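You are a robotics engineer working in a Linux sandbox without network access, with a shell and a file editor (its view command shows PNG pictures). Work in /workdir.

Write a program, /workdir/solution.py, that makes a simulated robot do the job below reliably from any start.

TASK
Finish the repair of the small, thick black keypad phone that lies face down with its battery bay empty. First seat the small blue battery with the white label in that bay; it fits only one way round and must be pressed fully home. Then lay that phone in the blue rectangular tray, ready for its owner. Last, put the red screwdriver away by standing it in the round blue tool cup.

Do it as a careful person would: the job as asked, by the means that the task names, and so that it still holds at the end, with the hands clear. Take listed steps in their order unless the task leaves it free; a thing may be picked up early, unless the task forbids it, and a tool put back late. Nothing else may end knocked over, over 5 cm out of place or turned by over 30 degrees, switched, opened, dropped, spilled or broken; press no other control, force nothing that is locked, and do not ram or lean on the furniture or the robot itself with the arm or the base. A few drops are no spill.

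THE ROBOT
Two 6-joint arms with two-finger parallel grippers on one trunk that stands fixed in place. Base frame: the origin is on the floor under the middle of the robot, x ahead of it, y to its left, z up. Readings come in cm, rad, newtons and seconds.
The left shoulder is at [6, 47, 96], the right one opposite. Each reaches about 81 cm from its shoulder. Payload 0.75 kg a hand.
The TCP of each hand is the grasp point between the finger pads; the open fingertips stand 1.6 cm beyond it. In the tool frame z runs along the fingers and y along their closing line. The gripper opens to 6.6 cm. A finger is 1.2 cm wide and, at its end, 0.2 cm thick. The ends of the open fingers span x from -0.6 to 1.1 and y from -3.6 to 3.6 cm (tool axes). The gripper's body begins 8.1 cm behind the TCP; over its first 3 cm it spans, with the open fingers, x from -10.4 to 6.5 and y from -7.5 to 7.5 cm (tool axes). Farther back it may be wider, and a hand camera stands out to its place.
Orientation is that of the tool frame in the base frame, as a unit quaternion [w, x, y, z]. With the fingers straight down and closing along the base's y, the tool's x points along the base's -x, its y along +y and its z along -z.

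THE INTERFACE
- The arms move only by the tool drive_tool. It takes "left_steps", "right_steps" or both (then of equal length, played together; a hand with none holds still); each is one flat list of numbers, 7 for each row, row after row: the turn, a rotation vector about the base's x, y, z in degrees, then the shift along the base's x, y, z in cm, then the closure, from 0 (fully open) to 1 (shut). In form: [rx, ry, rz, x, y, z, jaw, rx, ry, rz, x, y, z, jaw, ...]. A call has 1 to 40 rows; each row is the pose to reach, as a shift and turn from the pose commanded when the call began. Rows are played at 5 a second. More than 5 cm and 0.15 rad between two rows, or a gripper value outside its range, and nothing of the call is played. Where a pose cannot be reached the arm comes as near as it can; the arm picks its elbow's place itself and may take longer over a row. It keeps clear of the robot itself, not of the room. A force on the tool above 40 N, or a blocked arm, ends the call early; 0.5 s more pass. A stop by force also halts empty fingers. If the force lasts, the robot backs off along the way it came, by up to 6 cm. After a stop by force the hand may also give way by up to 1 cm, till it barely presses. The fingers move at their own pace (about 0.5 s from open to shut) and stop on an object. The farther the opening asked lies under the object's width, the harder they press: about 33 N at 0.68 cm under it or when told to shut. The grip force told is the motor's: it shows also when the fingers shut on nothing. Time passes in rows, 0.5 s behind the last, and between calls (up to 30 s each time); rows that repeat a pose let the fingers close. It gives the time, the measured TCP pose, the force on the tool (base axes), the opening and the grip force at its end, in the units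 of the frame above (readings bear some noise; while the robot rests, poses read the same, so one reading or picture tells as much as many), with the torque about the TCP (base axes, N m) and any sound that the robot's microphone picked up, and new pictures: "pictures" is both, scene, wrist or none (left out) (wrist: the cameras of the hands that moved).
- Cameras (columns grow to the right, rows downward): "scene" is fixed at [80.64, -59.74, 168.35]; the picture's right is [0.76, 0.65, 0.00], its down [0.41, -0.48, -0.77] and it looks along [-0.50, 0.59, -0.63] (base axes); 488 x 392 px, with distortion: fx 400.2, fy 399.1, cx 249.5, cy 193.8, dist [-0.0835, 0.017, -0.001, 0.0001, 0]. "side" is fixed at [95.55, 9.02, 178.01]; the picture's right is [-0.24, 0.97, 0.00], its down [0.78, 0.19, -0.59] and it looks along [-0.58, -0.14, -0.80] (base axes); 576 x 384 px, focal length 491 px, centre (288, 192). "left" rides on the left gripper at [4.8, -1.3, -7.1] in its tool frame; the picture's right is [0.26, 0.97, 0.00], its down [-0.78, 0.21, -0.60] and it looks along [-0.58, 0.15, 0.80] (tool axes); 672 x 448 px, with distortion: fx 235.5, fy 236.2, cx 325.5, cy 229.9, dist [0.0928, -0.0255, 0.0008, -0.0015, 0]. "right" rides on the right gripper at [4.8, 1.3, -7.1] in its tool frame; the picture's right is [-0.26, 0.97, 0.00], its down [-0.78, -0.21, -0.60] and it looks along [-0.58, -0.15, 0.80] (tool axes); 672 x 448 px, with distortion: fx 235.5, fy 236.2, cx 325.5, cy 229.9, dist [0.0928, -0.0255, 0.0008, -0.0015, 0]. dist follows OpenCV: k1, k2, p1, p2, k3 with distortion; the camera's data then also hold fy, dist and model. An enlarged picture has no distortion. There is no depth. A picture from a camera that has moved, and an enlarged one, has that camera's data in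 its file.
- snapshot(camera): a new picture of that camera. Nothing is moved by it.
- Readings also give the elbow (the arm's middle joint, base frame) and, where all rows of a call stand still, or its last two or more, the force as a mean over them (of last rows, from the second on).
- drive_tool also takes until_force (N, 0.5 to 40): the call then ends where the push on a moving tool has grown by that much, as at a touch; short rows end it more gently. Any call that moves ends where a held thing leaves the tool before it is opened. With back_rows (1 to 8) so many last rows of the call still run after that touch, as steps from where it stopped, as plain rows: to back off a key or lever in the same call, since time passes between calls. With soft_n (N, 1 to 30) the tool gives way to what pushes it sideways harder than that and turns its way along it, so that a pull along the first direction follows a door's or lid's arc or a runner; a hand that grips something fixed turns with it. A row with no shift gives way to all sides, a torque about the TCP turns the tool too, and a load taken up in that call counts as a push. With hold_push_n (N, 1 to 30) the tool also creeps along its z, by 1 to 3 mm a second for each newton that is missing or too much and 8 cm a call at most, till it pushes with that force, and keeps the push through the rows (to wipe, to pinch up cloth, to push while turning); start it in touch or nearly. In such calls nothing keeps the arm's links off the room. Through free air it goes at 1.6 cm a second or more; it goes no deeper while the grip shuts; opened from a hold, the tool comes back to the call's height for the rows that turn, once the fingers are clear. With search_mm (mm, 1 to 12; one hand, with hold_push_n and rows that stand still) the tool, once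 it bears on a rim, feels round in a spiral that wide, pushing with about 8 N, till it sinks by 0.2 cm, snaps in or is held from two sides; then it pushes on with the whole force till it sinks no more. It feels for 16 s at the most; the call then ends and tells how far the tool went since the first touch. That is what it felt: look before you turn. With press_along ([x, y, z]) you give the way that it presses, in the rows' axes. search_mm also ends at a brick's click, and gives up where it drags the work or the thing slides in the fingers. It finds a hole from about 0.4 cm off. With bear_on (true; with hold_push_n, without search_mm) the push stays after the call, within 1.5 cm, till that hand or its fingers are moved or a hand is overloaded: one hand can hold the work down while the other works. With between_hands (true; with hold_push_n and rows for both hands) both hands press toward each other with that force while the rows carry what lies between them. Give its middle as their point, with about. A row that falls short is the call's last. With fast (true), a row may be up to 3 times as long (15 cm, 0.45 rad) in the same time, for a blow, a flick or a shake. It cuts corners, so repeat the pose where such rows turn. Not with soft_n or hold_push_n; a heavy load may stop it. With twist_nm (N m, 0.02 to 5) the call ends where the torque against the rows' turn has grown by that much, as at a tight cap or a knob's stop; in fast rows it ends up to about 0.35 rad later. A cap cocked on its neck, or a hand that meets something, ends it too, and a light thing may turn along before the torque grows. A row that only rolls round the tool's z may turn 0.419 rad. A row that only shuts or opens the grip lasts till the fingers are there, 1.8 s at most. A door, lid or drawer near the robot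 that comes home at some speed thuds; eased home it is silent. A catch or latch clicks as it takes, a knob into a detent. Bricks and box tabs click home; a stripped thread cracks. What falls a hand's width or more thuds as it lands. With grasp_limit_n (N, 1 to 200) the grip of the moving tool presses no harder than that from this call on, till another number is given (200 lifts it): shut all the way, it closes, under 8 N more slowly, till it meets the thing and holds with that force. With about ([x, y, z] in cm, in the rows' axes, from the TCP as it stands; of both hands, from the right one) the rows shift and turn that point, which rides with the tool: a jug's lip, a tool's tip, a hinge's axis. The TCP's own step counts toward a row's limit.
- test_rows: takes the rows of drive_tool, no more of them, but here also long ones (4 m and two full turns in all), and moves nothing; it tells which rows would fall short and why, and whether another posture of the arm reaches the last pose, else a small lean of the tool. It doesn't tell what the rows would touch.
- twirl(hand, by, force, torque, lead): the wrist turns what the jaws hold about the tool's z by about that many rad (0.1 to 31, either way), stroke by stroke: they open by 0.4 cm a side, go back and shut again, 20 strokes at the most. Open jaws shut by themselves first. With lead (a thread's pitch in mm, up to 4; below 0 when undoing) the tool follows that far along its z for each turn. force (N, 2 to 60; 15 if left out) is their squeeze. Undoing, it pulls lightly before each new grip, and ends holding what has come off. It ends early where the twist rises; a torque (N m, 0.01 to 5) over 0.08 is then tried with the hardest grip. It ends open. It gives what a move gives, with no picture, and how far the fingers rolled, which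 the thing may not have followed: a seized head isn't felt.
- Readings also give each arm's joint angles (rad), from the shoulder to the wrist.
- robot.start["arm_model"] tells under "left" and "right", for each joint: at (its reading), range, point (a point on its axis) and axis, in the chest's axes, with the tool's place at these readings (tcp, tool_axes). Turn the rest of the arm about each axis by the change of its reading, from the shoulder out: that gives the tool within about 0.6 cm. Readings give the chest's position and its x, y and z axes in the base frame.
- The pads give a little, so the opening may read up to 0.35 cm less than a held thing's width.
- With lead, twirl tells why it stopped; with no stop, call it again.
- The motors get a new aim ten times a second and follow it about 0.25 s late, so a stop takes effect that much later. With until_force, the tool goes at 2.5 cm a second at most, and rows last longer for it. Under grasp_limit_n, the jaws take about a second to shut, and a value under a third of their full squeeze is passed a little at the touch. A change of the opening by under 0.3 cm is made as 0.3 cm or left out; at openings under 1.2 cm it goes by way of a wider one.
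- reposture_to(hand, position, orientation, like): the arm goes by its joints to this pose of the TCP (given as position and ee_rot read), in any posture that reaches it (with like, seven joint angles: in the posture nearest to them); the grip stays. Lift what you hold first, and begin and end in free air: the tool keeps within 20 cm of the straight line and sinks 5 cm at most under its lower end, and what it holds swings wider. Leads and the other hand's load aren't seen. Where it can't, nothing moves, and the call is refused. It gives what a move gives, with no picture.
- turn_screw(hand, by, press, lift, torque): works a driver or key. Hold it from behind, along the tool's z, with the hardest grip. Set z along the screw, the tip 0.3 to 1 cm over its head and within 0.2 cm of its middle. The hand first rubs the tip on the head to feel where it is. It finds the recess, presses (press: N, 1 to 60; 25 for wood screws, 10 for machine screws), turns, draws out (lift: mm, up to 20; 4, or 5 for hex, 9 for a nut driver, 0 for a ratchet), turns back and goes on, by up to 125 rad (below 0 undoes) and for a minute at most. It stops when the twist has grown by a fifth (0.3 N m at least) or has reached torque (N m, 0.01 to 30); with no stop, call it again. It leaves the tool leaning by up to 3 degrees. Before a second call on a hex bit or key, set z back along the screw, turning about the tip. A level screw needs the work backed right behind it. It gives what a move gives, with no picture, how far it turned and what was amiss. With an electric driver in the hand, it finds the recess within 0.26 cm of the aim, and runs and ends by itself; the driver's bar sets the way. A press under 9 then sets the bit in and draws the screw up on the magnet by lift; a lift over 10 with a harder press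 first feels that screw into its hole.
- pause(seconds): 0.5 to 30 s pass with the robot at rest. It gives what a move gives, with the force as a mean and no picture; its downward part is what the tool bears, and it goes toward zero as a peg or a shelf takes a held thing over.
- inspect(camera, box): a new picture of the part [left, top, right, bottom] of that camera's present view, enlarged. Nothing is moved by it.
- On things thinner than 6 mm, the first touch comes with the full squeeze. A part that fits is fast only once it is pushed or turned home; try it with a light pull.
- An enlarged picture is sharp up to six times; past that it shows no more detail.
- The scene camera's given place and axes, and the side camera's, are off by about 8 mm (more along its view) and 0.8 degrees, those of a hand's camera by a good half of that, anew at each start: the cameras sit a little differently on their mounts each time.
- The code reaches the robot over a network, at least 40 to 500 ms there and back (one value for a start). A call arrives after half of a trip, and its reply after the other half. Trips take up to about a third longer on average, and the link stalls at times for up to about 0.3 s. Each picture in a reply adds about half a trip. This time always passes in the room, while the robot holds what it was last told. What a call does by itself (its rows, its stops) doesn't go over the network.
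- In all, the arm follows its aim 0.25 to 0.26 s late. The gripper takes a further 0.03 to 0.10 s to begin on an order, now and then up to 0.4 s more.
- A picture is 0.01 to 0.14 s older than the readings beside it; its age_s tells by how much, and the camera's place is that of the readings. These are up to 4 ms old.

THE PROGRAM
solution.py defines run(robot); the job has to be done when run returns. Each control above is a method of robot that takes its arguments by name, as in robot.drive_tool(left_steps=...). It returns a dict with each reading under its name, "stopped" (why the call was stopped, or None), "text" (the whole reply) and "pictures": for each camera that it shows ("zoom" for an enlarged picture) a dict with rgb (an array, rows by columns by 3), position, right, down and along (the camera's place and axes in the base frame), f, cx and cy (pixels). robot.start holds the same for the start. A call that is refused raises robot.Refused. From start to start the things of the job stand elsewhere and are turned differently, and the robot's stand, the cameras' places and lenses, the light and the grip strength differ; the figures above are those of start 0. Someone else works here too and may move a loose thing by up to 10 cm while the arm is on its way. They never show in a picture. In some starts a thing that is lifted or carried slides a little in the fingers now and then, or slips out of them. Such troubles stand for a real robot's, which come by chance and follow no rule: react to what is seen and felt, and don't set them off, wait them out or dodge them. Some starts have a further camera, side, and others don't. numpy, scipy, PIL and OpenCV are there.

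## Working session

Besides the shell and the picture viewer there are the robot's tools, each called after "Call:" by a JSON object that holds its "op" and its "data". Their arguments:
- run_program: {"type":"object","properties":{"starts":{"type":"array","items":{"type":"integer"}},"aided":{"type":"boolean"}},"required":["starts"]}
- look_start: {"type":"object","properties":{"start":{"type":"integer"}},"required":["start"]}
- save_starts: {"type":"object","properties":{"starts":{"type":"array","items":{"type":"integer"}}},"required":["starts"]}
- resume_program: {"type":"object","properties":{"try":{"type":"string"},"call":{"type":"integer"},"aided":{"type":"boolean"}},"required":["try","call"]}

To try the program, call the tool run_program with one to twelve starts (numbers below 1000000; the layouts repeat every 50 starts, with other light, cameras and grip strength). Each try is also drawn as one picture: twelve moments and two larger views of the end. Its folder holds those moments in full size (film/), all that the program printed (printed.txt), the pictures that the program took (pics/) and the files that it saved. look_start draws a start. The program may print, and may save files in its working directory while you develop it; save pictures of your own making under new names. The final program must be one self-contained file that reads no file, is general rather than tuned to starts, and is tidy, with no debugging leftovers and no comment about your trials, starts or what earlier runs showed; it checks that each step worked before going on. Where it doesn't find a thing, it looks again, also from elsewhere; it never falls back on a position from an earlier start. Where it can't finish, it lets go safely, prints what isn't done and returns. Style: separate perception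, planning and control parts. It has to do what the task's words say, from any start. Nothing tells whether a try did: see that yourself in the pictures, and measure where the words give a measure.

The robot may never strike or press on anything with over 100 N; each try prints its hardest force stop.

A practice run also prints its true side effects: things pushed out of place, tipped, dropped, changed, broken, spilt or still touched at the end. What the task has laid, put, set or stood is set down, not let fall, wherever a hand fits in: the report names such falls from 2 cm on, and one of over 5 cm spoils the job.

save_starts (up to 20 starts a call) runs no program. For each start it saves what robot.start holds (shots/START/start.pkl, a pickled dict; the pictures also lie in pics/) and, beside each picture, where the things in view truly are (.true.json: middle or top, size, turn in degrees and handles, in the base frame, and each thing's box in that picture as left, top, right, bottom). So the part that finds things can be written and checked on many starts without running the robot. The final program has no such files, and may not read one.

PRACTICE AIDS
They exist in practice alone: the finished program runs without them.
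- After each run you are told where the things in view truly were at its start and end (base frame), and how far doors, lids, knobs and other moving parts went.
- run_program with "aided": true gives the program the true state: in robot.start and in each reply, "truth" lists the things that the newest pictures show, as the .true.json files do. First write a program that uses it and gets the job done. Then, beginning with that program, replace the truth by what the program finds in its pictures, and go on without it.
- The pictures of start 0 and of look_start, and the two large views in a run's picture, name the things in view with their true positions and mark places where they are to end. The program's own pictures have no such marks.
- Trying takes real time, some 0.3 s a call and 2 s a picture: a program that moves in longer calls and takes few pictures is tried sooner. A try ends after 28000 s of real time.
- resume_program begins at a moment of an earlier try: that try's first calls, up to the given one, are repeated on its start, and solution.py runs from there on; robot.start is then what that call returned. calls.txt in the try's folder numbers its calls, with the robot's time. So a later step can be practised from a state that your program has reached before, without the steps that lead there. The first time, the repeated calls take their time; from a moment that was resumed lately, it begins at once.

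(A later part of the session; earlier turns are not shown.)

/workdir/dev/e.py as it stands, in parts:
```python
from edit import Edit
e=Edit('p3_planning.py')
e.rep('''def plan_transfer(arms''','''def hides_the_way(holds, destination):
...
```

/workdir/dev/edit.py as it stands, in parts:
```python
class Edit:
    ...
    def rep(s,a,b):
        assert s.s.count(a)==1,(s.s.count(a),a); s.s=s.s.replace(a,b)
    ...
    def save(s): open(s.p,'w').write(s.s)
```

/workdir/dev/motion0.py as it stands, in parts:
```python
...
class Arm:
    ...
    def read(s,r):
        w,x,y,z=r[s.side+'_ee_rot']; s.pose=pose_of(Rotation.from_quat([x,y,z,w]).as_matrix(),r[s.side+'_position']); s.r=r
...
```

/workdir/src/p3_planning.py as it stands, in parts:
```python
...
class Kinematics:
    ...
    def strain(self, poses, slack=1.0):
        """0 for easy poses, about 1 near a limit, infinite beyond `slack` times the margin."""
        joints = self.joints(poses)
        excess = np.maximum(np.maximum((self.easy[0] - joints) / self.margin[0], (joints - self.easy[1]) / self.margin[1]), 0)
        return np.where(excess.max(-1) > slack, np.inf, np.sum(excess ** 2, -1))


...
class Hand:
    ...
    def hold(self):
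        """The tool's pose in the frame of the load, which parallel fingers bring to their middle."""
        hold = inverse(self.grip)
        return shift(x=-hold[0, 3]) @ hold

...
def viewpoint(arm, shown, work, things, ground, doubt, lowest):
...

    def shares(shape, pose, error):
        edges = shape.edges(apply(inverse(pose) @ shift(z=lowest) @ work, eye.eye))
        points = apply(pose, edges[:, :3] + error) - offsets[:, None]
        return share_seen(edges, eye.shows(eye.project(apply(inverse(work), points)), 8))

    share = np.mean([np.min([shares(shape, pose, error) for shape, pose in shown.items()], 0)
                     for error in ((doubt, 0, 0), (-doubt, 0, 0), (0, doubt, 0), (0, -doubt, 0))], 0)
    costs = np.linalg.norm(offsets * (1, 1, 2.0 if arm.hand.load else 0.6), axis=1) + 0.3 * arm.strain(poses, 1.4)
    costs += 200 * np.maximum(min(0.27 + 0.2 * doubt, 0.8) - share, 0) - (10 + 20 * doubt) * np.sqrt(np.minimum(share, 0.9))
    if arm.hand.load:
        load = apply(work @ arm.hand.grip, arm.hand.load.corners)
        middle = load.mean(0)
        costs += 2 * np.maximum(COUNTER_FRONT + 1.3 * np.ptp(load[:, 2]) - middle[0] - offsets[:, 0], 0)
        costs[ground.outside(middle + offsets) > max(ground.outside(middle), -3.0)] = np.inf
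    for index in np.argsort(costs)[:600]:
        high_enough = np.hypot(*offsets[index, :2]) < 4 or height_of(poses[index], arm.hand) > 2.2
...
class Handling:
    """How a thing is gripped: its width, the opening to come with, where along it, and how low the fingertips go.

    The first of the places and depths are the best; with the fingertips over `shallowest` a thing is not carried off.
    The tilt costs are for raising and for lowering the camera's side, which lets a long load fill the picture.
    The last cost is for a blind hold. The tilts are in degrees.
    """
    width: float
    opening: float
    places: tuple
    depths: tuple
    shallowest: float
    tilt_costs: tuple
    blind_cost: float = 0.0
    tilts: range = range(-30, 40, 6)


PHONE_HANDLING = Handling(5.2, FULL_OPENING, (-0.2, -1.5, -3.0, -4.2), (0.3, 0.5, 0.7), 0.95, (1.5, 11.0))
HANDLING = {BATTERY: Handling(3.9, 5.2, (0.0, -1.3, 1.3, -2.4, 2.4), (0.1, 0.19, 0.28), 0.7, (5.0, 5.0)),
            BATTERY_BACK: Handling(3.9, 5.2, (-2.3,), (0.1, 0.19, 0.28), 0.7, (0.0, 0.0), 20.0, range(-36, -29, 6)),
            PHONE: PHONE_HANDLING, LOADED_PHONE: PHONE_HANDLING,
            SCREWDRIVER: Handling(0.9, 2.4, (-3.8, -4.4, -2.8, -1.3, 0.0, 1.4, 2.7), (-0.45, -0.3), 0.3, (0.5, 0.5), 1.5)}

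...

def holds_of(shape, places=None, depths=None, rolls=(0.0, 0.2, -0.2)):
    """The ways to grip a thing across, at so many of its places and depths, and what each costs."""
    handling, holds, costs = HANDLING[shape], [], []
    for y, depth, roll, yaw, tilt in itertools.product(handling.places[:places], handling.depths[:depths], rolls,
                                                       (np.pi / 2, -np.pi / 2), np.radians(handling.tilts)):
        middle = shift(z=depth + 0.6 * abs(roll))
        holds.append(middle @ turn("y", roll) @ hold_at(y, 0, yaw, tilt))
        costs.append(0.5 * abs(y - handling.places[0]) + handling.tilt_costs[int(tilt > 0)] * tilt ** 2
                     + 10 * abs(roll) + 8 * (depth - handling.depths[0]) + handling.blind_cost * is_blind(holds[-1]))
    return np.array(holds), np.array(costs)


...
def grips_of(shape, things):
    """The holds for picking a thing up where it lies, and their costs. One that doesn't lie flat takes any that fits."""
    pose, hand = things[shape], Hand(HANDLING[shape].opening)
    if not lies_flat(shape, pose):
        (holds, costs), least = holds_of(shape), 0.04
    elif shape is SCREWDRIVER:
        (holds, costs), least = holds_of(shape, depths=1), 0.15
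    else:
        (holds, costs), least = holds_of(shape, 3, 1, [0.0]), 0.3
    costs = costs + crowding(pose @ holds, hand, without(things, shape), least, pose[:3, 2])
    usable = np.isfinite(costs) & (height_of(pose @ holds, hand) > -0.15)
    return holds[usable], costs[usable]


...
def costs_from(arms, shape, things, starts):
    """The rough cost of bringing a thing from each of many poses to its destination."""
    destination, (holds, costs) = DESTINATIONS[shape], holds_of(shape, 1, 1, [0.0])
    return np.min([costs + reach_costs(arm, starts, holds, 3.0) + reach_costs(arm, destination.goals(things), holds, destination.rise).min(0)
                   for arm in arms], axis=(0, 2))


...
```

```bash
cd /workdir/dev; cat edit.py; cat build.sh; python3 - <<'E'
from edit import Edit
e=Edit('p3_planning.py')
e.rep("+ 0.3 * arm.strain(poses, 1.4)","+ arm.strain(poses, 1.4)")
e.rep("""    The last cost is for a blind hold. The tilts are in degrees.
""","""    The last cost is for a blind hold. The tilts are in degrees; a roll sets one finger higher than the other.
""")
e.rep("""    blind_cost: float = 0.0
    tilts: range = range(-30, 40, 6)
""","""    rolls: tuple = (0.0,)
    blind_cost: float = 0.0
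    tilts: range = range(-30, 40, 6)
""")
e.rep("(0.3, 0.5, 0.7), 0.95, (1.5, 11.0))","(0.3, 0.5, 0.7), 0.95, (1.5, 11.0), ROLLS)")
e.rep("PHONE_HANDLING = ","ROLLS = (0.0, 0.2, -0.2)\nPHONE_HANDLING = ")
e.rep("0.7, (0.0, 0.0), 20.0, range(-36, -29, 6))","0.7, (0.0, 0.0), blind_cost=20.0, tilts=range(-36, -29, 6))")
e.rep("0.3, (0.5, 0.5), 1.5)}","0.3, (0.5, 0.5), ROLLS, 1.5)}")
e.rep("""def holds_of(shape, places=None, depths=None, rolls=(0.0, 0.2, -0.2)):
    \"\"\"The ways to grip a thing across, at so many of its places and depths, and what each costs.\"\"\"""","""def holds_of(shape, places=None, depths=None, rolls=None):
    \"\"\"The ways to grip a thing across, at so many of its places, depths and rolls, and what each costs.\"\"\"""")
e.rep("handling.depths[:depths], rolls,\n                                                       (np.pi / 2","handling.depths[:depths],\n                                                       handling.rolls[:rolls], (np.pi / 2")
e.rep("holds_of(shape, 3, 1, [0.0])","holds_of(shape, 3, 1, 1)")
e.rep("holds_of(shape, 1, 1, [0.0])","holds_of(shape, 1, 1, 1)")
e.save()
E
grep -n "holds_of\|ROLLS" ../src/*.py; ./build.sh dev/tail.py dev/halfside.py || (cd ..; dev/build.sh dev/tail.py dev/halfside.py); python3 -c "
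import ast;ast.parse(open('/workdir/solution.py').read())"; tail -15 /workdir/solution.py
```

```text
class Edit:
    def __init__(s,p): s.p='/workdir/src/'+p; s.s=open(s.p).read()
    def rep(s,a,b):
        assert s.s.count(a)==1,(s.s.count(a),a); s.s=s.s.replace(a,b)
    def span(s,a,b,new):
        i=s.s.index(a); j=len(s.s) if b is None else s.s.index(b,i+1); s.s=s.s[:i]+new+s.s[j:]
    def save(s): open(s.p,'w').write(s.s)
#!/bin/sh
# usage: build.sh [extra dev files]
cd /workdir; cat src/p*.py "$@" > solution.py; python -m py_compile solution.py
../src/p3_planning.py:236:ROLLS = (0.0, 0.2, -0.2)
../src/p3_planning.py:237:PHONE_HANDLING = Handling(5.2, FULL_OPENING, (-0.2, -1.5, -3.0, -4.2), (0.3, 0.5, 0.7), 0.95, (1.5, 11.0), ROLLS)
../src/p3_planning.py:241:            SCREWDRIVER: Handling(0.9, 2.4, (-3.8, -4.4, -2.8, -1.3, 0.0, 1.4, 2.7), (-0.45, -0.3), 0.3, (0.5, 0.5), ROLLS, 1.5)}
../src/p3_planning.py:254:def holds_of(shape, places=None, depths=None, rolls=None):
../src/p3_planning.py:366:        (holds, costs), least = holds_of(shape), 0.04
../src/p3_planning.py:368:        (holds, costs), least = holds_of(shape, depths=1), 0.15
../src/p3_planning.py:370:        (holds, costs), least = holds_of(shape, 3, 1, 1), 0.3
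../src/p3_planning.py:440:    destination, (holds, costs) = DESTINATIONS[shape], holds_of(shape, 1, 1, 1)
def print(*a,**k):
    if not k:
        log('>>>',*a)
        if a[0]!='setback:': _print(*a)
    else: _print(*a,**k)
_run=run
def run(robot):
    try: _run(Spy(robot))
    except Exception: log(traceback.format_exc()); raise

_init=Lookout.__init__
def _init2(s,robot,arms):
    _init(s,robot,arms)
    if int(np.asarray(robot.start['pictures']['scene']['rgb']).sum())%5<2: s.cameras=s.cameras[1:]; log('>>> NO SIDE')
Lookout.__init__=_init2
```

Call:
{"op": "run_program", "data": {"starts": [524,525,526,527,528,529,530,531,532,533,534,535]}}

```text
start 524: the program ran to its end; ended at 304 s after 181 calls; force stops 0; side effects: none; picture: runs/052_start524/film.png
truly, at the start (base frame, cm): keypad phone middle [41.6, -7.1, 90.7], turned -172.0 degrees; blue parts tray middle [39.5, 29.0, 91.7], turned -82.0 degrees; red screwdriver middle [31.8, 2.9, 90.5], turned 49.0 degrees; blue tool cup middle [52.6, 10.0, 94.3], turned -178.0 degrees; swivel cap middle [36.2, -0.8, 90.6], turned to -0.0 degrees (shut 0.0, open 360.0); blue battery middle [44.0, -18.0, 90.3], turned -90.0 degrees; phone battery middle [59.2, -7.1, 90.7], turned -36.0 degrees; opened phone middle [59.9, -6.1, 90.8], turned -36.0 degrees; red work mat top [61.3, -17.3, 90.3], turned -90.0 degrees; silver middle frame middle [54.6, 31.2, 90.3], turned -2.0 degrees
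truly, at the end (base frame, cm): keypad phone middle [39.3, 29.0, 91.1], turned -83.0 degrees; blue parts tray middle [39.5, 29.0, 91.7], turned -82.0 degrees; red screwdriver middle [52.2, 7.6, 95.9], turned 163.0 degrees; blue tool cup middle [52.6, 10.0, 94.3], turned -178.0 degrees; blue battery middle [37.8, 28.8, 91.5], turned -83.0 degrees; silver middle frame middle [54.6, 31.2, 90.3], turned -2.0 degrees; old screen middle [61.1, -36.5, 90.1], turned -91.0 degrees; white glue tube middle [62.0, -36.2, 91.4], turned -78.0 degrees; swivel cap middle [51.4, 6.4, 101.5], turned to -0.2 degrees (shut 0.0, open 360.0); plum 6.5 inch screen guard middle [60.0, -26.4, 90.0], turned -77.0 degrees
truly, parts that move: swivel cap turns from 0 (shut) to 360 (open) degrees: -0 at the start, -0.2 to -0 on the way, -0.2 at the end; power button slides from 0 (shut) to 1 (open) mm: -0 at the start, -0 to -0 on the way, -0 at the end; swivel cap turns from 0 (shut) to 360 (open) degrees: -0 at the start, -0 to 0.2 on the way, 0.2 at the end; swivel cap turns from 0 (shut) to 360 (open) degrees: 0 at the start, 0 to 0 on the way, 0 at the end; tweezers leg turns from 0 (shut) to 3 (open) degrees: 3 at the start, 3 to 3 on the way, 3 at the end; swivel cap turns from 0 (shut) to 360 (open) degrees: 0.1 at the start, 0.1 to 0.1 on the way, 0.1 at the end; swivel cap turns from 0 (shut) to 360 (open) degrees: 0.1 at the start, 0.1 to 0.1 on the way, 0.1 at the end; swivel cap turns from 0 (shut) to 360 (open) degrees: 0.1 at the start, 0.1 to 0.1 on the way, 0.1 at the end
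Done: the battery is home, the phone lies in the tray and the screwdriver stands in the cup.

start 525: the program ran to its end; ended at 264 s after 173 calls; force stops 0; side effects: none; picture: runs/052_start525/film.png
truly, at the start (base frame, cm): keypad phone middle [35.5, -10.8, 90.7], turned 107.0 degrees; blue parts tray middle [32.3, 10.0, 91.7], turned 68.0 degrees; red screwdriver middle [44.2, 3.0, 90.5], turned 167.0 degrees; blue tool cup middle [54.2, 3.1, 94.3], turned 161.0 degrees; blue battery middle [44.0, -28.0, 90.3], turned -90.0 degrees; phone battery middle [59.2, -17.1, 90.7], turned -36.0 degrees; opened phone middle [59.9, -16.1, 90.8], turned -36.0 degrees; swivel cap middle [45.5, 8.6, 90.6], turned to -0.0 degrees (shut 0.0, open 360.0); red work mat top [61.3, -27.3, 90.3], turned -90.0 degrees; silver middle frame middle [54.6, 21.2, 90.3], turned -2.0 degrees
truly, at the end (base frame, cm): keypad phone middle [32.3, 10.0, 91.1], turned 68.0 degrees; blue parts tray middle [32.4, 10.0, 91.7], turned 68.0 degrees; red screwdriver middle [51.7, 3.0, 95.9], turned 90.0 degrees; blue tool cup middle [54.2, 3.1, 94.3], turned 161.0 degrees; blue battery middle [33.8, 9.4, 91.5], turned 68.0 degrees; plum 6.5 inch screen guard middle [60.0, -36.4, 90.0], turned -77.0 degrees; silver middle frame middle [54.6, 21.2, 90.3], turned -2.0 degrees; old screen middle [61.0, -46.5, 90.1], turned -91.0 degrees; white glue tube middle [62.0, -46.2, 91.4], turned -78.0 degrees
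truly, parts that move: swivel cap turns from 0 (shut) to 360 (open) degrees: -0 at the start, -0 to -0 on the way, -0 at the end; swivel cap turns from 0 (shut) to 360 (open) degrees: -0 at the start, -0 to -0 on the way, -0 at the end; swivel cap turns from 0 (shut) to 360 (open) degrees: 0 at the start, 0 to 0 on the way, 0 at the end; tweezers leg turns from 0 (shut) to 3 (open) degrees: 3 at the start, 3 to 3 on the way, 3 at the end; power button slides from 0 (shut) to 1 (open) mm: -0 at the start, -0 to -0 on the way, -0 at the end; left board screw turns from 0 (shut) to 1080 (open) degrees: 0 at the start, 0 to 0 on the way, 0 at the end; swivel cap turns from 0 (shut) to 360 (open) degrees: 2.9 at the start, 2.9 to 2.9 on the way, 2.9 at the end; swivel cap turns from 0 (shut) to 360 (open) degrees: 3.2 at the start, 3.2 to 3.2 on the way, 3.2 at the end
Done: the battery is home, the phone lies in the tray and the screwdriver stands in the cup.

start 526: the program ran to its end; ended at 335 s after 192 calls; force stops 0; side effects: none; picture: runs/052_start526/film.png
truly, at the start (base frame, cm): keypad phone middle [37.6, -8.3, 90.7], turned -49.0 degrees; blue parts tray middle [43.0, 24.2, 91.7], turned -162.0 degrees; red screwdriver middle [40.4, 5.8, 90.5], turned -70.0 degrees; blue tool cup middle [61.1, 7.5, 94.3], turned -90.0 degrees; swivel cap middle [35.0, 3.8, 90.6], turned to -0.0 degrees (shut 0.0, open 360.0); blue battery middle [44.0, -18.0, 90.3], turned -90.0 degrees; old screen middle [61.1, -36.5, 90.1], turned -91.0 degrees; white glue tube middle [62.0, -36.1, 91.4], turned -78.0 degrees; torch box lid middle [67.6, -46.6, 95.3], turned to -0.0 degrees (shut 0.0, open 105.0); head torch middle [67.5, -46.8,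 92.3], turned -84.0 degrees; silver middle frame middle [54.6, 31.2, 90.3], turned -2.0 degrees; plum 6.5 inch screen guard middle [60.0, -26.4, 90.0], turned -77.0 degrees; clear torch box middle [67.6, -46.7, 92.3], turned -84.0 degrees
truly, at the end (base frame, cm): keypad phone middle [43.1, 24.2, 91.1], turned 18.0 degrees; blue parts tray middle [43.0, 24.2, 91.7], turned -162.0 degrees; red screwdriver middle [60.9, 7.6, 94.9], turned -169.0 degrees; blue tool cup middle [61.1, 7.5, 94.3], turned -90.0 degrees; blue battery middle [43.6, 22.7, 91.5], turned 18.0 degrees; silver middle frame middle [54.6, 31.2, 90.3], turned -2.0 degrees; old screen middle [61.1, -36.5, 90.1], turned -91.0 degrees; white glue tube middle [62.0, -36.1, 91.4], turned -78.0 degrees; plum 6.5 inch screen guard middle [60.0, -26.4, 90.0], turned -77.0 degrees
truly, parts that move: swivel cap turns from 0 (shut) to 360 (open) degrees: -0 at the start, -0 to -0 on the way, -0 at the end; torch box lid turns from 0 (shut) to 105 (open) degrees: -0 at the start, -0 to -0 on the way, -0 at the end; power button slides from 0 (shut) to 1 (open) mm: -0 at the start, -0 to -0 on the way, -0 at the end; swivel cap turns from 0 (shut) to 360 (open) degrees: -0 at the start, -0 to -0 on the way, -0 at the end; swivel cap turns from 0 (shut) to 360 (open) degrees: 0 at the start, 0 to 0 on the way, 0 at the end; tweezers leg turns from 0 (shut) to 3 (open) degrees: 3 at the start, 3 to 3 on the way, 3 at the end; left board screw turns from 0 (shut) to 1080 (open) degrees: 0 at the start, 0 to 0 on the way, 0 at the end; right board screw turns from 0 (shut) to 1080 (open) degrees: 0 at the start, 0 to 0 on the way, 0 at the end
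Done: the battery is home, the phone lies in the tray and the screwdriver stands in the cup.

start 527: the program ran to its end; ended at 306 s after 186 calls; force stops 0; side effects: none; picture: runs/052_start527/film.png
truly, at the start (base frame, cm): keypad phone middle [40.1, 5.9, 90.7], turned 89.0 degrees; blue parts tray middle [36.8, 24.1, 91.7], turned -17.0 degrees; red screwdriver middle [41.1, 12.1, 90.5], turned 96.0 degrees; blue tool cup middle [57.7, 17.5, 94.3], turned 4.0 degrees; swivel cap middle [46.9, 12.7, 90.6], turned to -0.0 degrees (shut 0.0, open 360.0); blue battery middle [49.0, -13.0, 90.3], turned -90.0 degrees
truly, at the end (base frame, cm): keypad phone middle [36.8, 23.9, 91.1], turned -18.0 degrees; blue parts tray middle [36.8, 24.1, 91.7], turned -17.0 degrees; red screwdriver middle [59.8, 18.5, 95.9], turned 114.0 degrees; blue tool cup middle [57.7, 17.5, 94.3], turned 4.0 degrees; blue battery middle [36.3, 22.4, 91.5], turned -17.0 degrees; silver middle frame middle [59.6, 36.2, 90.3], turned -2.0 degrees; swivel cap middle [61.1, 19.2, 101.5], turned to -1.0 degrees (shut 0.0, open 360.0)
truly, parts that move: swivel cap turns from 0 (shut) to 360 (open) degrees: -0 at the start, -1 to -0 on the way, -1 at the end; swivel cap turns from 0 (shut) to 360 (open) degrees: -0 at the start, -1 to -0 on the way, -1 at the end; tweezers leg turns from 0 (shut) to 3 (open) degrees: 3 at the start, 3 to 3 on the way, 3 at the end; swivel cap turns from 0 (shut) to 360 (open) degrees: 0 at the start, 0 to 0 on the way, 0 at the end; power button slides from 0 (shut) to 1 (open) mm: -0 at the start, -0 to -0 on the way, -0 at the end; left board screw turns from 0 (shut) to 1080 (open) degrees: 0 at the start, 0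 to 0 on the way, 0 at the end; swivel cap turns from 0 (shut) to 360 (open) degrees: -1 at the start, -1 to -1 on the way, -1 at the end; swivel cap turns from 0 (shut) to 360 (open) degrees: -1 at the start, -1 to -1 on the way, -1 at the end
Done: the battery is home, the phone lies in the tray and the screwdriver stands in the cup.

start 528: the program ran to its end; ended at 254 s after 152 calls; force stops 0; side effects: none; picture: runs/052_start528/film.png
truly, at the start (base frame, cm): keypad phone middle [29.9, -4.5, 90.7], turned -112.0 degrees; blue parts tray middle [45.7, 14.3, 91.7], turned 95.0 degrees; red screwdriver middle [31.1, 9.0, 90.5], turned 25.0 degrees; blue tool cup middle [59.6, 8.1, 94.3], turned 88.0 degrees; swivel cap middle [33.6, 3.8, 90.6], turned to -0.0 degrees (shut 0.0, open 360.0); blue battery middle [44.0, -18.0, 90.3], turned -90.0 degrees; old screen middle [61.1, -36.5, 90.1], turned -91.0 degrees; white glue tube middle [62.0, -36.1, 91.4], turned -78.0 degrees; torch box lid middle [67.6, -46.6, 95.3], turned to -0.0 degrees (shut 0.0, open 105.0); head torch middle [67.5, -46.8, 92.3], turned -84.0 degrees; silver middle frame middle [54.6, 31.2, 90.3], turned -2.0 degrees; plum 6.5 inch screen guard middle [60.0, -26.4, 90.0], turned -77.0 degrees; clear torch box middle [67.6, -46.7, 92.3], turned -84.0 degrees
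truly, at the end (base frame, cm): keypad phone middle [45.7, 14.2, 91.1], turned -85.0 degrees; blue parts tray middle [45.7, 14.3, 91.7], turned 95.0 degrees; red screwdriver middle [61.5, 7.6, 95.7], turned 87.0 degrees; blue tool cup middle [59.6, 8.1, 94.3], turned 88.0 degrees; silver middle frame middle [54.6, 31.2, 90.3], turned -2.0 degrees; blue battery middle [44.2, 14.1, 91.5], turned -85.0 degrees; old screen middle [61.1, -36.5, 90.1], turned -91.0 degrees; white glue tube middle [62.0, -36.1, 91.4], turned -78.0 degrees; plum 6.5 inch screen guard middle [60.0, -26.4, 90.0], turned -77.0 degrees
truly, parts that move: swivel cap turns from 0 (shut) to 360 (open) degrees: -0 at the start, -0 to -0 on the way, -0 at the end; torch box lid turns from 0 (shut) to 105 (open) degrees: -0 at the start, -0 to -0 on the way, -0 at the end; power button slides from 0 (shut) to 1 (open) mm: -0 at the start, -0 to -0 on the way, -0 at the end; left board screw turns from 0 (shut) to 1080 (open) degrees: 0 at the start, 0 to 0 on the way, 0 at the end; right board screw turns from 0 (shut) to 1080 (open) degrees: 0 at the start, 0 to 0 on the way, 0 at the end; SIM tray slides from 0 (shut) to 22 (open) mm: 0 at the start, 0 to 0 on the way, 0 at the end; swivel cap turns from 0 (shut) to 360 (open) degrees: -0 at the start, -0 to 0.1 on the way, 0.1 at the end; swivel cap turns from 0 (shut) to 360 (open) degrees: 0 at the start, 0 to 0 on the way, 0 at the end
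Done: the battery is home, the phone lies in the tray and the screwdriver stands in the cup.

start 529: the program ran to its end; ended at 306 s after 173 calls; force stops 0; side effects: none; picture: runs/052_start529/film.png
truly, at the start (base frame, cm): keypad phone middle [36.4, 0.3, 90.7], turned -116.0 degrees; blue parts tray middle [43.9, 33.6, 91.7], turned -178.0 degrees; red screwdriver middle [48.7, 20.4, 90.5], turned 135.0 degrees; blue tool cup middle [61.1, 12.5, 94.3], turned -90.0 degrees; swivel cap middle [52.8, 24.5, 90.6], turned to -0.0 degrees (shut 0.0, open 360.0); silver middle frame middle [54.6, 36.2, 90.3], turned -2.0 degrees; torch box lid middle [67.6, -41.6, 95.3], turned to -0.0 degrees (shut 0.0, open 105.0); old screen middle [61.1, -31.5, 90.1], turned -91.0 degrees; white glue tube middle [62.0, -31.1, 91.4], turned -78.0 degrees; head torch middle [67.5, -41.8, 92.3], turned -84.0 degrees; blue battery middle [44.0, -13.0, 90.3], turned -90.0 degrees
truly, at the end (base frame, cm): keypad phone middle [44.0, 33.7, 91.1], turned 2.0 degrees; blue parts tray middle [43.9, 33.6, 91.7], turned -177.0 degrees; red screwdriver middle [63.4, 13.0, 95.9], turned 81.0 degrees; blue tool cup middle [61.1, 12.5, 94.3], turned -90.0 degrees; blue battery middle [44.1, 32.1, 91.5], turned 2.0 degrees; silver middle frame middle [54.6, 36.2, 90.3], turned -2.0 degrees; old screen middle [61.1, -31.5, 90.1], turned -91.0 degrees; white glue tube middle [62.0, -31.1, 91.4], turned -78.0 degrees
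truly, parts that move: swivel cap turns from 0 (shut) to 360 (open) degrees: -0 at the start, -0 to -0 on the way, -0 at the end; torch box lid turns from 0 (shut) to 105 (open) degrees: -0 at the start, -0 to -0 on the way, -0 at the end; power button slides from 0 (shut) to 1 (open) mm: -0 at the start, -0 to -0 on the way, -0 at the end; left board screw turns from 0 (shut) to 1080 (open) degrees: 0 at the start, 0 to 0 on the way, 0 at the end; right board screw turns from 0 (shut) to 1080 (open) degrees: 0 at the start, 0 to 0 on the way, 0 at the end; swivel cap turns from 0 (shut) to 360 (open) degrees: -0 at the start, -0 to -0 on the way, -0 at the end; swivel cap turns from 0 (shut) to 360 (open) degrees: 0 at the start, 0 to 0 on the way, 0 at the end; tweezers leg turns from 0 (shut) to 3 (open) degrees: 3 at the start, 3 to 3 on the way, 3 at the end
Done: the battery is home, the phone lies in the tray and the screwdriver stands in the cup.

start 530: the program ran to its end; ended at 304 s after 177 calls; force stops 0; side effects: none; picture: runs/052_start530/film.png
truly, at the start (base frame, cm): keypad phone middle [34.3, -6.7, 90.7], turned -87.0 degrees; blue parts tray middle [37.9, 24.4, 91.7], turned 78.0 degrees; red screwdriver middle [46.7, 9.6, 90.5], turned 144.0 degrees; blue tool cup middle [61.1, 7.5, 94.3], turned -90.0 degrees; swivel cap middle [50.1, 14.2, 90.6], turned to -0.0 degrees (shut 0.0, open 360.0); silver middle frame middle [54.6, 31.2, 90.3], turned -2.0 degrees; blue battery middle [44.0, -18.0, 90.3], turned -90.0 degrees; old screen middle [61.1, -36.5, 90.1], turned -91.0 degrees; white glue tube middle [62.0, -36.1, 91.4], turned -78.0 degrees; torch box lid middle [67.6, -46.6, 95.3], turned to -0.0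 degrees (shut 0.0, open 105.0); head torch middle [67.5, -46.8, 92.3], turned -84.0 degrees; plum 6.5 inch screen guard middle [60.0, -26.4, 90.0], turned -77.0 degrees; clear torch box middle [67.6, -46.7, 92.3], turned -84.0 degrees
truly, at the end (base frame, cm): keypad phone middle [37.9, 24.4, 91.1], turned -102.0 degrees; blue parts tray middle [37.9, 24.4, 91.7], turned 78.0 degrees; red screwdriver middle [58.8, 8.0, 95.9], turned 76.0 degrees; blue tool cup middle [61.1, 7.5, 94.3], turned -90.0 degrees; blue battery middle [36.4, 24.7, 91.5], turned -102.0 degrees; silver middle frame middle [54.6, 31.2, 90.3], turned -2.0 degrees; old screen middle [61.1, -36.5, 90.1], turned -91.0 degrees; white glue tube middle [62.0, -36.1, 91.4], turned -78.0 degrees; plum 6.5 inch screen guard middle [60.0, -26.4, 90.0], turned -77.0 degrees
truly, parts that move: swivel cap turns from 0 (shut) to 360 (open) degrees: -0 at the start, -0 to -0 on the way, -0 at the end; torch box lid turns from 0 (shut) to 105 (open) degrees: -0 at the start, -0 to -0 on the way, -0 at the end; power button slides from 0 (shut) to 1 (open) mm: -0 at the start, -0 to -0 on the way, -0 at the end; swivel cap turns from 0 (shut) to 360 (open) degrees: -0 at the start, -0 to -0 on the way, -0 at the end; swivel cap turns from 0 (shut) to 360 (open) degrees: 0 at the start, 0 to 0 on the way, 0 at the end; left board screw turns from 0 (shut) to 1080 (open) degrees: 0 at the start, 0 to 0 on the way, 0 at the end; right board screw turns from 0 (shut) to 1080 (open) degrees: 0 at the start, 0 to 0 on the way, 0 at the end; SIM tray slides from 0 (shut) to 22 (open) mm: 0 at the start, 0 to 0 on the way, 0 at the end
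Done: the battery is home, the phone lies in the tray and the screwdriver stands in the cup.

start 531: the program ran to its end; ended at 339 s after 179 calls; force stops 0; side effects: none; picture: runs/052_start531/film.png
truly, at the start (base frame, cm): keypad phone middle [35.6, -0.1, 90.7], turned 66.0 degrees; blue parts tray middle [42.1, 15.4, 91.7], turned 178.0 degrees; red screwdriver middle [54.2, 7.2, 90.5], turned -83.0 degrees; blue tool cup middle [66.1, 7.5, 94.3], turned -90.0 degrees; swivel cap middle [48.4, 6.4, 90.6], turned to -0.0 degrees (shut 0.0, open 360.0); blue battery middle [49.0, -18.0, 90.3], turned -90.0 degrees
truly, at the end (base frame, cm): keypad phone middle [42.0, 15.5, 91.1], turned -1.0 degrees; blue parts tray middle [42.1, 15.4, 91.7], turned 179.0 degrees; red screwdriver middle [65.4, 9.8, 95.9], turned 61.0 degrees; blue tool cup middle [66.0, 7.5, 94.3], turned -90.0 degrees; blue battery middle [42.0, 13.9, 91.5], turned -1.0 degrees; silver middle frame middle [59.6, 31.2, 90.3], turned -2.0 degrees
truly, parts that move: swivel cap turns from 0 (shut) to 360 (open) degrees: -0 at the start, -0 to -0 on the way, -0 at the end; power button slides from 0 (shut) to 1 (open) mm: -0 at the start, -0 to -0 on the way, -0 at the end; swivel cap turns from 0 (shut) to 360 (open) degrees: -0 at the start, -0 to -0 on the way, -0 at the end; tweezers leg turns from 0 (shut) to 3 (open) degrees: 3 at the start, 3 to 3 on the way, 3 at the end; swivel cap turns from 0 (shut) to 360 (open) degrees: 0 at the start, 0 to 0 on the way, 0 at the end; right board screw turns from 0 (shut) to 1080 (open) degrees: 0 at the start, 0 to 0 on the way, 0 at the end; left board screw turns from 0 (shut) to 1080 (open) degrees: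 0 at the start, 0 to 0 on the way, 0 at the end; swivel cap turns from 0 (shut) to 360 (open) degrees: 2.5 at the start, 2.5 to 2.5 on the way, 2.5 at the end
Done: the battery is home, the phone lies in the tray and the screwdriver stands in the cup.

start 532: the program ran to its end; ended at 476 s after 289 calls; force stops 0; side effects: none; picture: runs/052_start532/film.png
truly, at the start (base frame, cm): keypad phone middle [43.0, -4.7, 90.7], turned -41.0 degrees; blue parts tray middle [48.6, 15.5, 91.7], turned -9.0 degrees; red screwdriver middle [39.6, 15.5, 90.5], turned -10.0 degrees; blue tool cup middle [60.3, 11.3, 94.3], turned 100.0 degrees; swivel cap middle [38.6, 9.9, 90.6], turned to -0.0 degrees (shut 0.0, open 360.0); blue battery middle [49.0, -18.0, 90.3], turned -90.0 degrees
truly, at the end (base frame, cm): keypad phone middle [48.7, 15.4, 91.1], turned -9.0 degrees; blue parts tray middle [48.6, 15.5, 91.7], turned -9.0 degrees; red screwdriver middle [60.9, 9.3, 95.8], turned -171.0 degrees; blue tool cup middle [60.3, 11.3, 94.3], turned 100.0 degrees; blue battery middle [48.5, 13.9, 91.5], turned -8.0 degrees; silver middle frame middle [59.6, 31.2, 90.3], turned -2.0 degrees
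truly, parts that move: swivel cap turns from 0 (shut) to 360 (open) degrees: -0 at the start, -0 to -0 on the way, -0 at the end; swivel cap turns from 0 (shut) to 360 (open) degrees: -0 at the start, -0 to -0 on the way, -0 at the end; swivel cap turns from 0 (shut) to 360 (open) degrees: 0 at the start, 0 to 0 on the way, 0 at the end; tweezers leg turns from 0 (shut) to 3 (open) degrees: 3 at the start, 3 to 3 on the way, 3 at the end; power button slides from 0 (shut) to 1 (open) mm: -0 at the start, -0 to -0 on the way, -0 at the end; left board screw turns from 0 (shut) to 1080 (open) degrees: 0 at the start, 0 to 0 on the way, 0 at the end; swivel cap turns from 0 (shut) to 360 (open) degrees: -0 at the start, -0 to -0 on the way, -0 at the end; swivel cap turns from 0 (shut) to 360 (open) degrees: -0.8 at the start, -0.8 to -0.8 on the way, -0.8 at the end
Done: the battery is home, the phone lies in the tray and the screwdriver stands in the cup.

start 533: the program ran to its end; ended at 385 s after 197 calls; force stops 0; side effects: none; picture: runs/052_start533/film.png
truly, at the start (base frame, cm): keypad phone middle [34.9, -9.6, 90.7], turned -74.0 degrees; blue parts tray middle [32.4, 18.9, 91.7], turned -109.0 degrees; red screwdriver middle [38.8, -0.5, 90.5], turned 73.0 degrees; blue tool cup middle [54.1, 12.7, 94.3], turned -2.0 degrees; blue battery middle [44.0, -23.0, 90.3], turned -90.0 degrees; swivel cap middle [44.3, -2.2, 90.6], turned to -0.0 degrees (shut 0.0, open 360.0); silver middle frame middle [54.6, 26.2, 90.3], turned -2.0 degrees; phone battery middle [59.2, -12.1, 90.7], turned -36.0 degrees; opened phone middle [59.9, -11.1, 90.8], turned -36.0 degrees; red work mat top [61.3, -22.3, 90.3], turned -90.0 degrees
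truly, at the end (base frame, cm): keypad phone middle [32.7, 19.1, 91.1], turned -109.0 degrees; blue parts tray middle [32.6, 19.1, 91.7], turned -108.0 degrees; red screwdriver middle [52.6, 11.0, 95.8], turned 125.0 degrees; blue tool cup middle [54.1, 12.7, 94.3], turned -2.0 degrees; blue battery middle [31.2, 19.6, 91.5], turned -109.0 degrees; silver middle frame middle [54.6, 26.2, 90.3], turned -2.0 degrees; swivel cap middle [51.4, 10.0, 101.4], turned to 1.1 degrees (shut 0.0, open 360.0); old screen middle [61.0, -41.5, 90.1], turned -91.0 degrees; plum 6.5 inch screen guard middle [60.0, -31.4, 90.0], turned -77.0 degrees; white glue tube middle [62.0, -41.2, 91.4], turned -78.0 degrees
truly, parts that move: swivel cap turns from 0 (shut) to 360 (open) degrees: -0 at the start, -0 to 1.1 on the way, 1.1 at the end; power button slides from 0 (shut) to 1 (open) mm: -0 at the start, -0 to -0 on the way, -0 at the end; swivel cap turns from 0 (shut) to 360 (open) degrees: -0 at the start, -0 to -0 on the way, -0 at the end; swivel cap turns from 0 (shut) to 360 (open) degrees: 0 at the start, 0 to 0 on the way, 0 at the end; tweezers leg turns from 0 (shut) to 3 (open) degrees: 3 at the start, 3 to 3 on the way, 3 at the end; left board screw turns from 0 (shut) to 1080 (open) degrees: 0 at the start, 0 to 0 on the way, 0 at the end; swivel cap turns from 0 (shut) to 360 (open) degrees: 1.2 at the start, 1.2 to 1.2 on the way, 1.2 at the end; swivel cap turns from 0 (shut) to 360 (open) degrees: 1.2 at the start, 1.2 to 1.2 on the way, 1.2 at the end
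Done: the battery is home, the phone lies in the tray and the screwdriver stands in the cup.

start 534: the program ran to its end; ended at 266 s after 167 calls; force stops 0; side effects: none; picture: runs/052_start534/film.png
truly, at the start (base frame, cm): keypad phone middle [39.7, 2.1, 90.7], turned -54.0 degrees; blue parts tray middle [31.1, 21.5, 91.7], turned 175.0 degrees; red screwdriver middle [41.1, 18.7, 90.5], turned 30.0 degrees; blue tool cup middle [61.1, 12.5, 94.3], turned -90.0 degrees; swivel cap middle [44.0, 13.7, 90.6], turned to -0.0 degrees (shut 0.0, open 360.0); silver middle frame middle [54.6, 36.2, 90.3], turned -2.0 degrees; torch box lid middle [67.6, -41.6, 95.3], turned to -0.0 degrees (shut 0.0, open 105.0); old screen middle [61.1, -31.5, 90.1], turned -91.0 degrees; white glue tube middle [62.0, -31.1, 91.4], turned -78.0 degrees; head torch middle [67.5, -41.8, 92.3], turned -84.0 degrees; blue battery middle [44.0, -13.0, 90.3], turned -90.0 degrees
truly, at the end (base frame, cm): keypad phone middle [31.0, 21.4, 91.1], turned -5.0 degrees; blue parts tray middle [31.1, 21.5, 91.7], turned 175.0 degrees; red screwdriver middle [62.0, 10.4, 95.9], turned 10.0 degrees; blue tool cup middle [61.1, 12.5, 94.3], turned -90.0 degrees; blue battery middle [30.8, 19.9, 91.5], turned -5.0 degrees; silver middle frame middle [54.6, 36.2, 90.3], turned -2.0 degrees; old screen middle [61.1, -31.5, 90.1], turned -91.0 degrees; white glue tube middle [62.0, -31.1, 91.4], turned -78.0 degrees
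truly, parts that move: swivel cap turns from 0 (shut) to 360 (open) degrees: -0 at the start, -0 to -0 on the way, -0 at the end; torch box lid turns from 0 (shut) to 105 (open) degrees: -0 at the start, -0 to -0 on the way, -0 at the end; swivel cap turns from 0 (shut) to 360 (open) degrees: -0 at the start, -0 to -0 on the way, -0 at the end; swivel cap turns from 0 (shut) to 360 (open) degrees: 0 at the start, 0 to 0 on the way, 0 at the end; tweezers leg turns from 0 (shut) to 3 (open) degrees: 3 at the start, 3 to 3 on the way, 3 at the end; power button slides from 0 (shut) to 1 (open) mm: -0 at the start, -0 to -0 on the way, -0 at the end; left board screw turns from 0 (shut) to 1080 (open) degrees: 0 at the start, 0 to 0 on the way, 0 at the end; right board screw turns from 0 (shut) to 1080 (open) degrees: 0 at the start, 0 to 0 on the way, 0 at the end
Done: the battery is home, the phone lies in the tray and the screwdriver stands in the cup.

start 535: the program ran to its end; ended at 382 s after 188 calls; force stops 0; side effects: none; picture: runs/052_start535/film.png
truly, at the start (base frame, cm): keypad phone middle [37.9, -14.3, 90.7], turned -113.0 degrees; blue parts tray middle [41.8, 16.9, 91.7], turned 175.0 degrees; red screwdriver middle [49.1, -0.5, 90.5], turned -58.0 degrees; blue tool cup middle [59.2, 11.3, 94.3], turned 150.0 degrees; swivel cap middle [44.1, -3.5, 90.6], turned to -0.0 degrees (shut 0.0, open 360.0); blue battery middle [49.0, -23.0, 90.3], turned -90.0 degrees
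truly, at the end (base frame, cm): keypad phone middle [41.9, 16.9, 91.1], turned -5.0 degrees; blue parts tray middle [41.8, 16.9, 91.7], turned 175.0 degrees; red screwdriver middle [60.5, 9.3, 95.9], turned 44.0 degrees; blue tool cup middle [59.2, 11.3, 94.3], turned 150.0 degrees; blue battery middle [41.7, 15.3, 91.5], turned -5.0 degrees; silver middle frame middle [59.6, 26.2, 90.3], turned -2.0 degrees
truly, parts that move: swivel cap turns from 0 (shut) to 360 (open) degrees: -0 at the start, -0 to 1 on the way, 1 at the end; swivel cap turns from 0 (shut) to 360 (open) degrees: -0 at the start, -0 to -0 on the way, -0 at the end; swivel cap turns from 0 (shut) to 360 (open) degrees: 0 at the start, 0 to 0 on the way, 0 at the end; left board screw turns from 0 (shut) to 1080 (open) degrees: 0 at the start, 0 to 0 on the way, 0 at the end; tweezers leg turns from 0 (shut) to 3 (open) degrees: 3 at the start, 3 to 3 on the way, 3 at the end; power button slides from 0 (shut) to 1 (open) mm: -0 at the start, -0 to -0 on the way, -0 at the end; swivel cap turns from 0 (shut) to 360 (open) degrees: -0.8 at the start, -0.8 to -0.8 on the way, -0.8 at the end; swivel cap turns from 0 (shut) to 360 (open) degrees: -0.8 at the start, -0.8 to -0.8 on the way, -0.8 at the end
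Done: the battery is home, the phone lies in the tray and the screwdriver stands in the cup.
```

```bash
cd /workdir; grep -H ">>>" runs/052_*/log.txt | grep -v Done | cut -c6-170; cp -r src dev/bak/src_052
```

```text
052_start526/log.txt:  0    0.0 >>> NO SIDE
052_start528/log.txt:  0    0.0 >>> NO SIDE
052_start529/log.txt: 20   27.4 >>> setback: no grip brings the battery there
052_start529/log.txt: 31   51.0 >>> setback: the phone has moved
052_start529/log.txt:155  270.7 >>> setback: the screwdriver meets the cup's rim
052_start530/log.txt:  0    0.0 >>> NO SIDE
052_start532/log.txt:  0    0.0 >>> NO SIDE
052_start532/log.txt:121  193.9 >>> setback: the phone with its battery slipped out of the fingers
052_start532/log.txt:145  221.5 >>> setback: the phone with its battery slipped out of the fingers
052_start532/log.txt:216  337.5 >>> setback: the screwdriver has moved
052_start532/log.txt:234  368.6 >>> setback: the screwdriver slipped out of the fingers
052_start534/log.txt: 17   27.3 >>> setback: the phone has moved
052_start535/log.txt:  0    0.0 >>> NO SIDE
```

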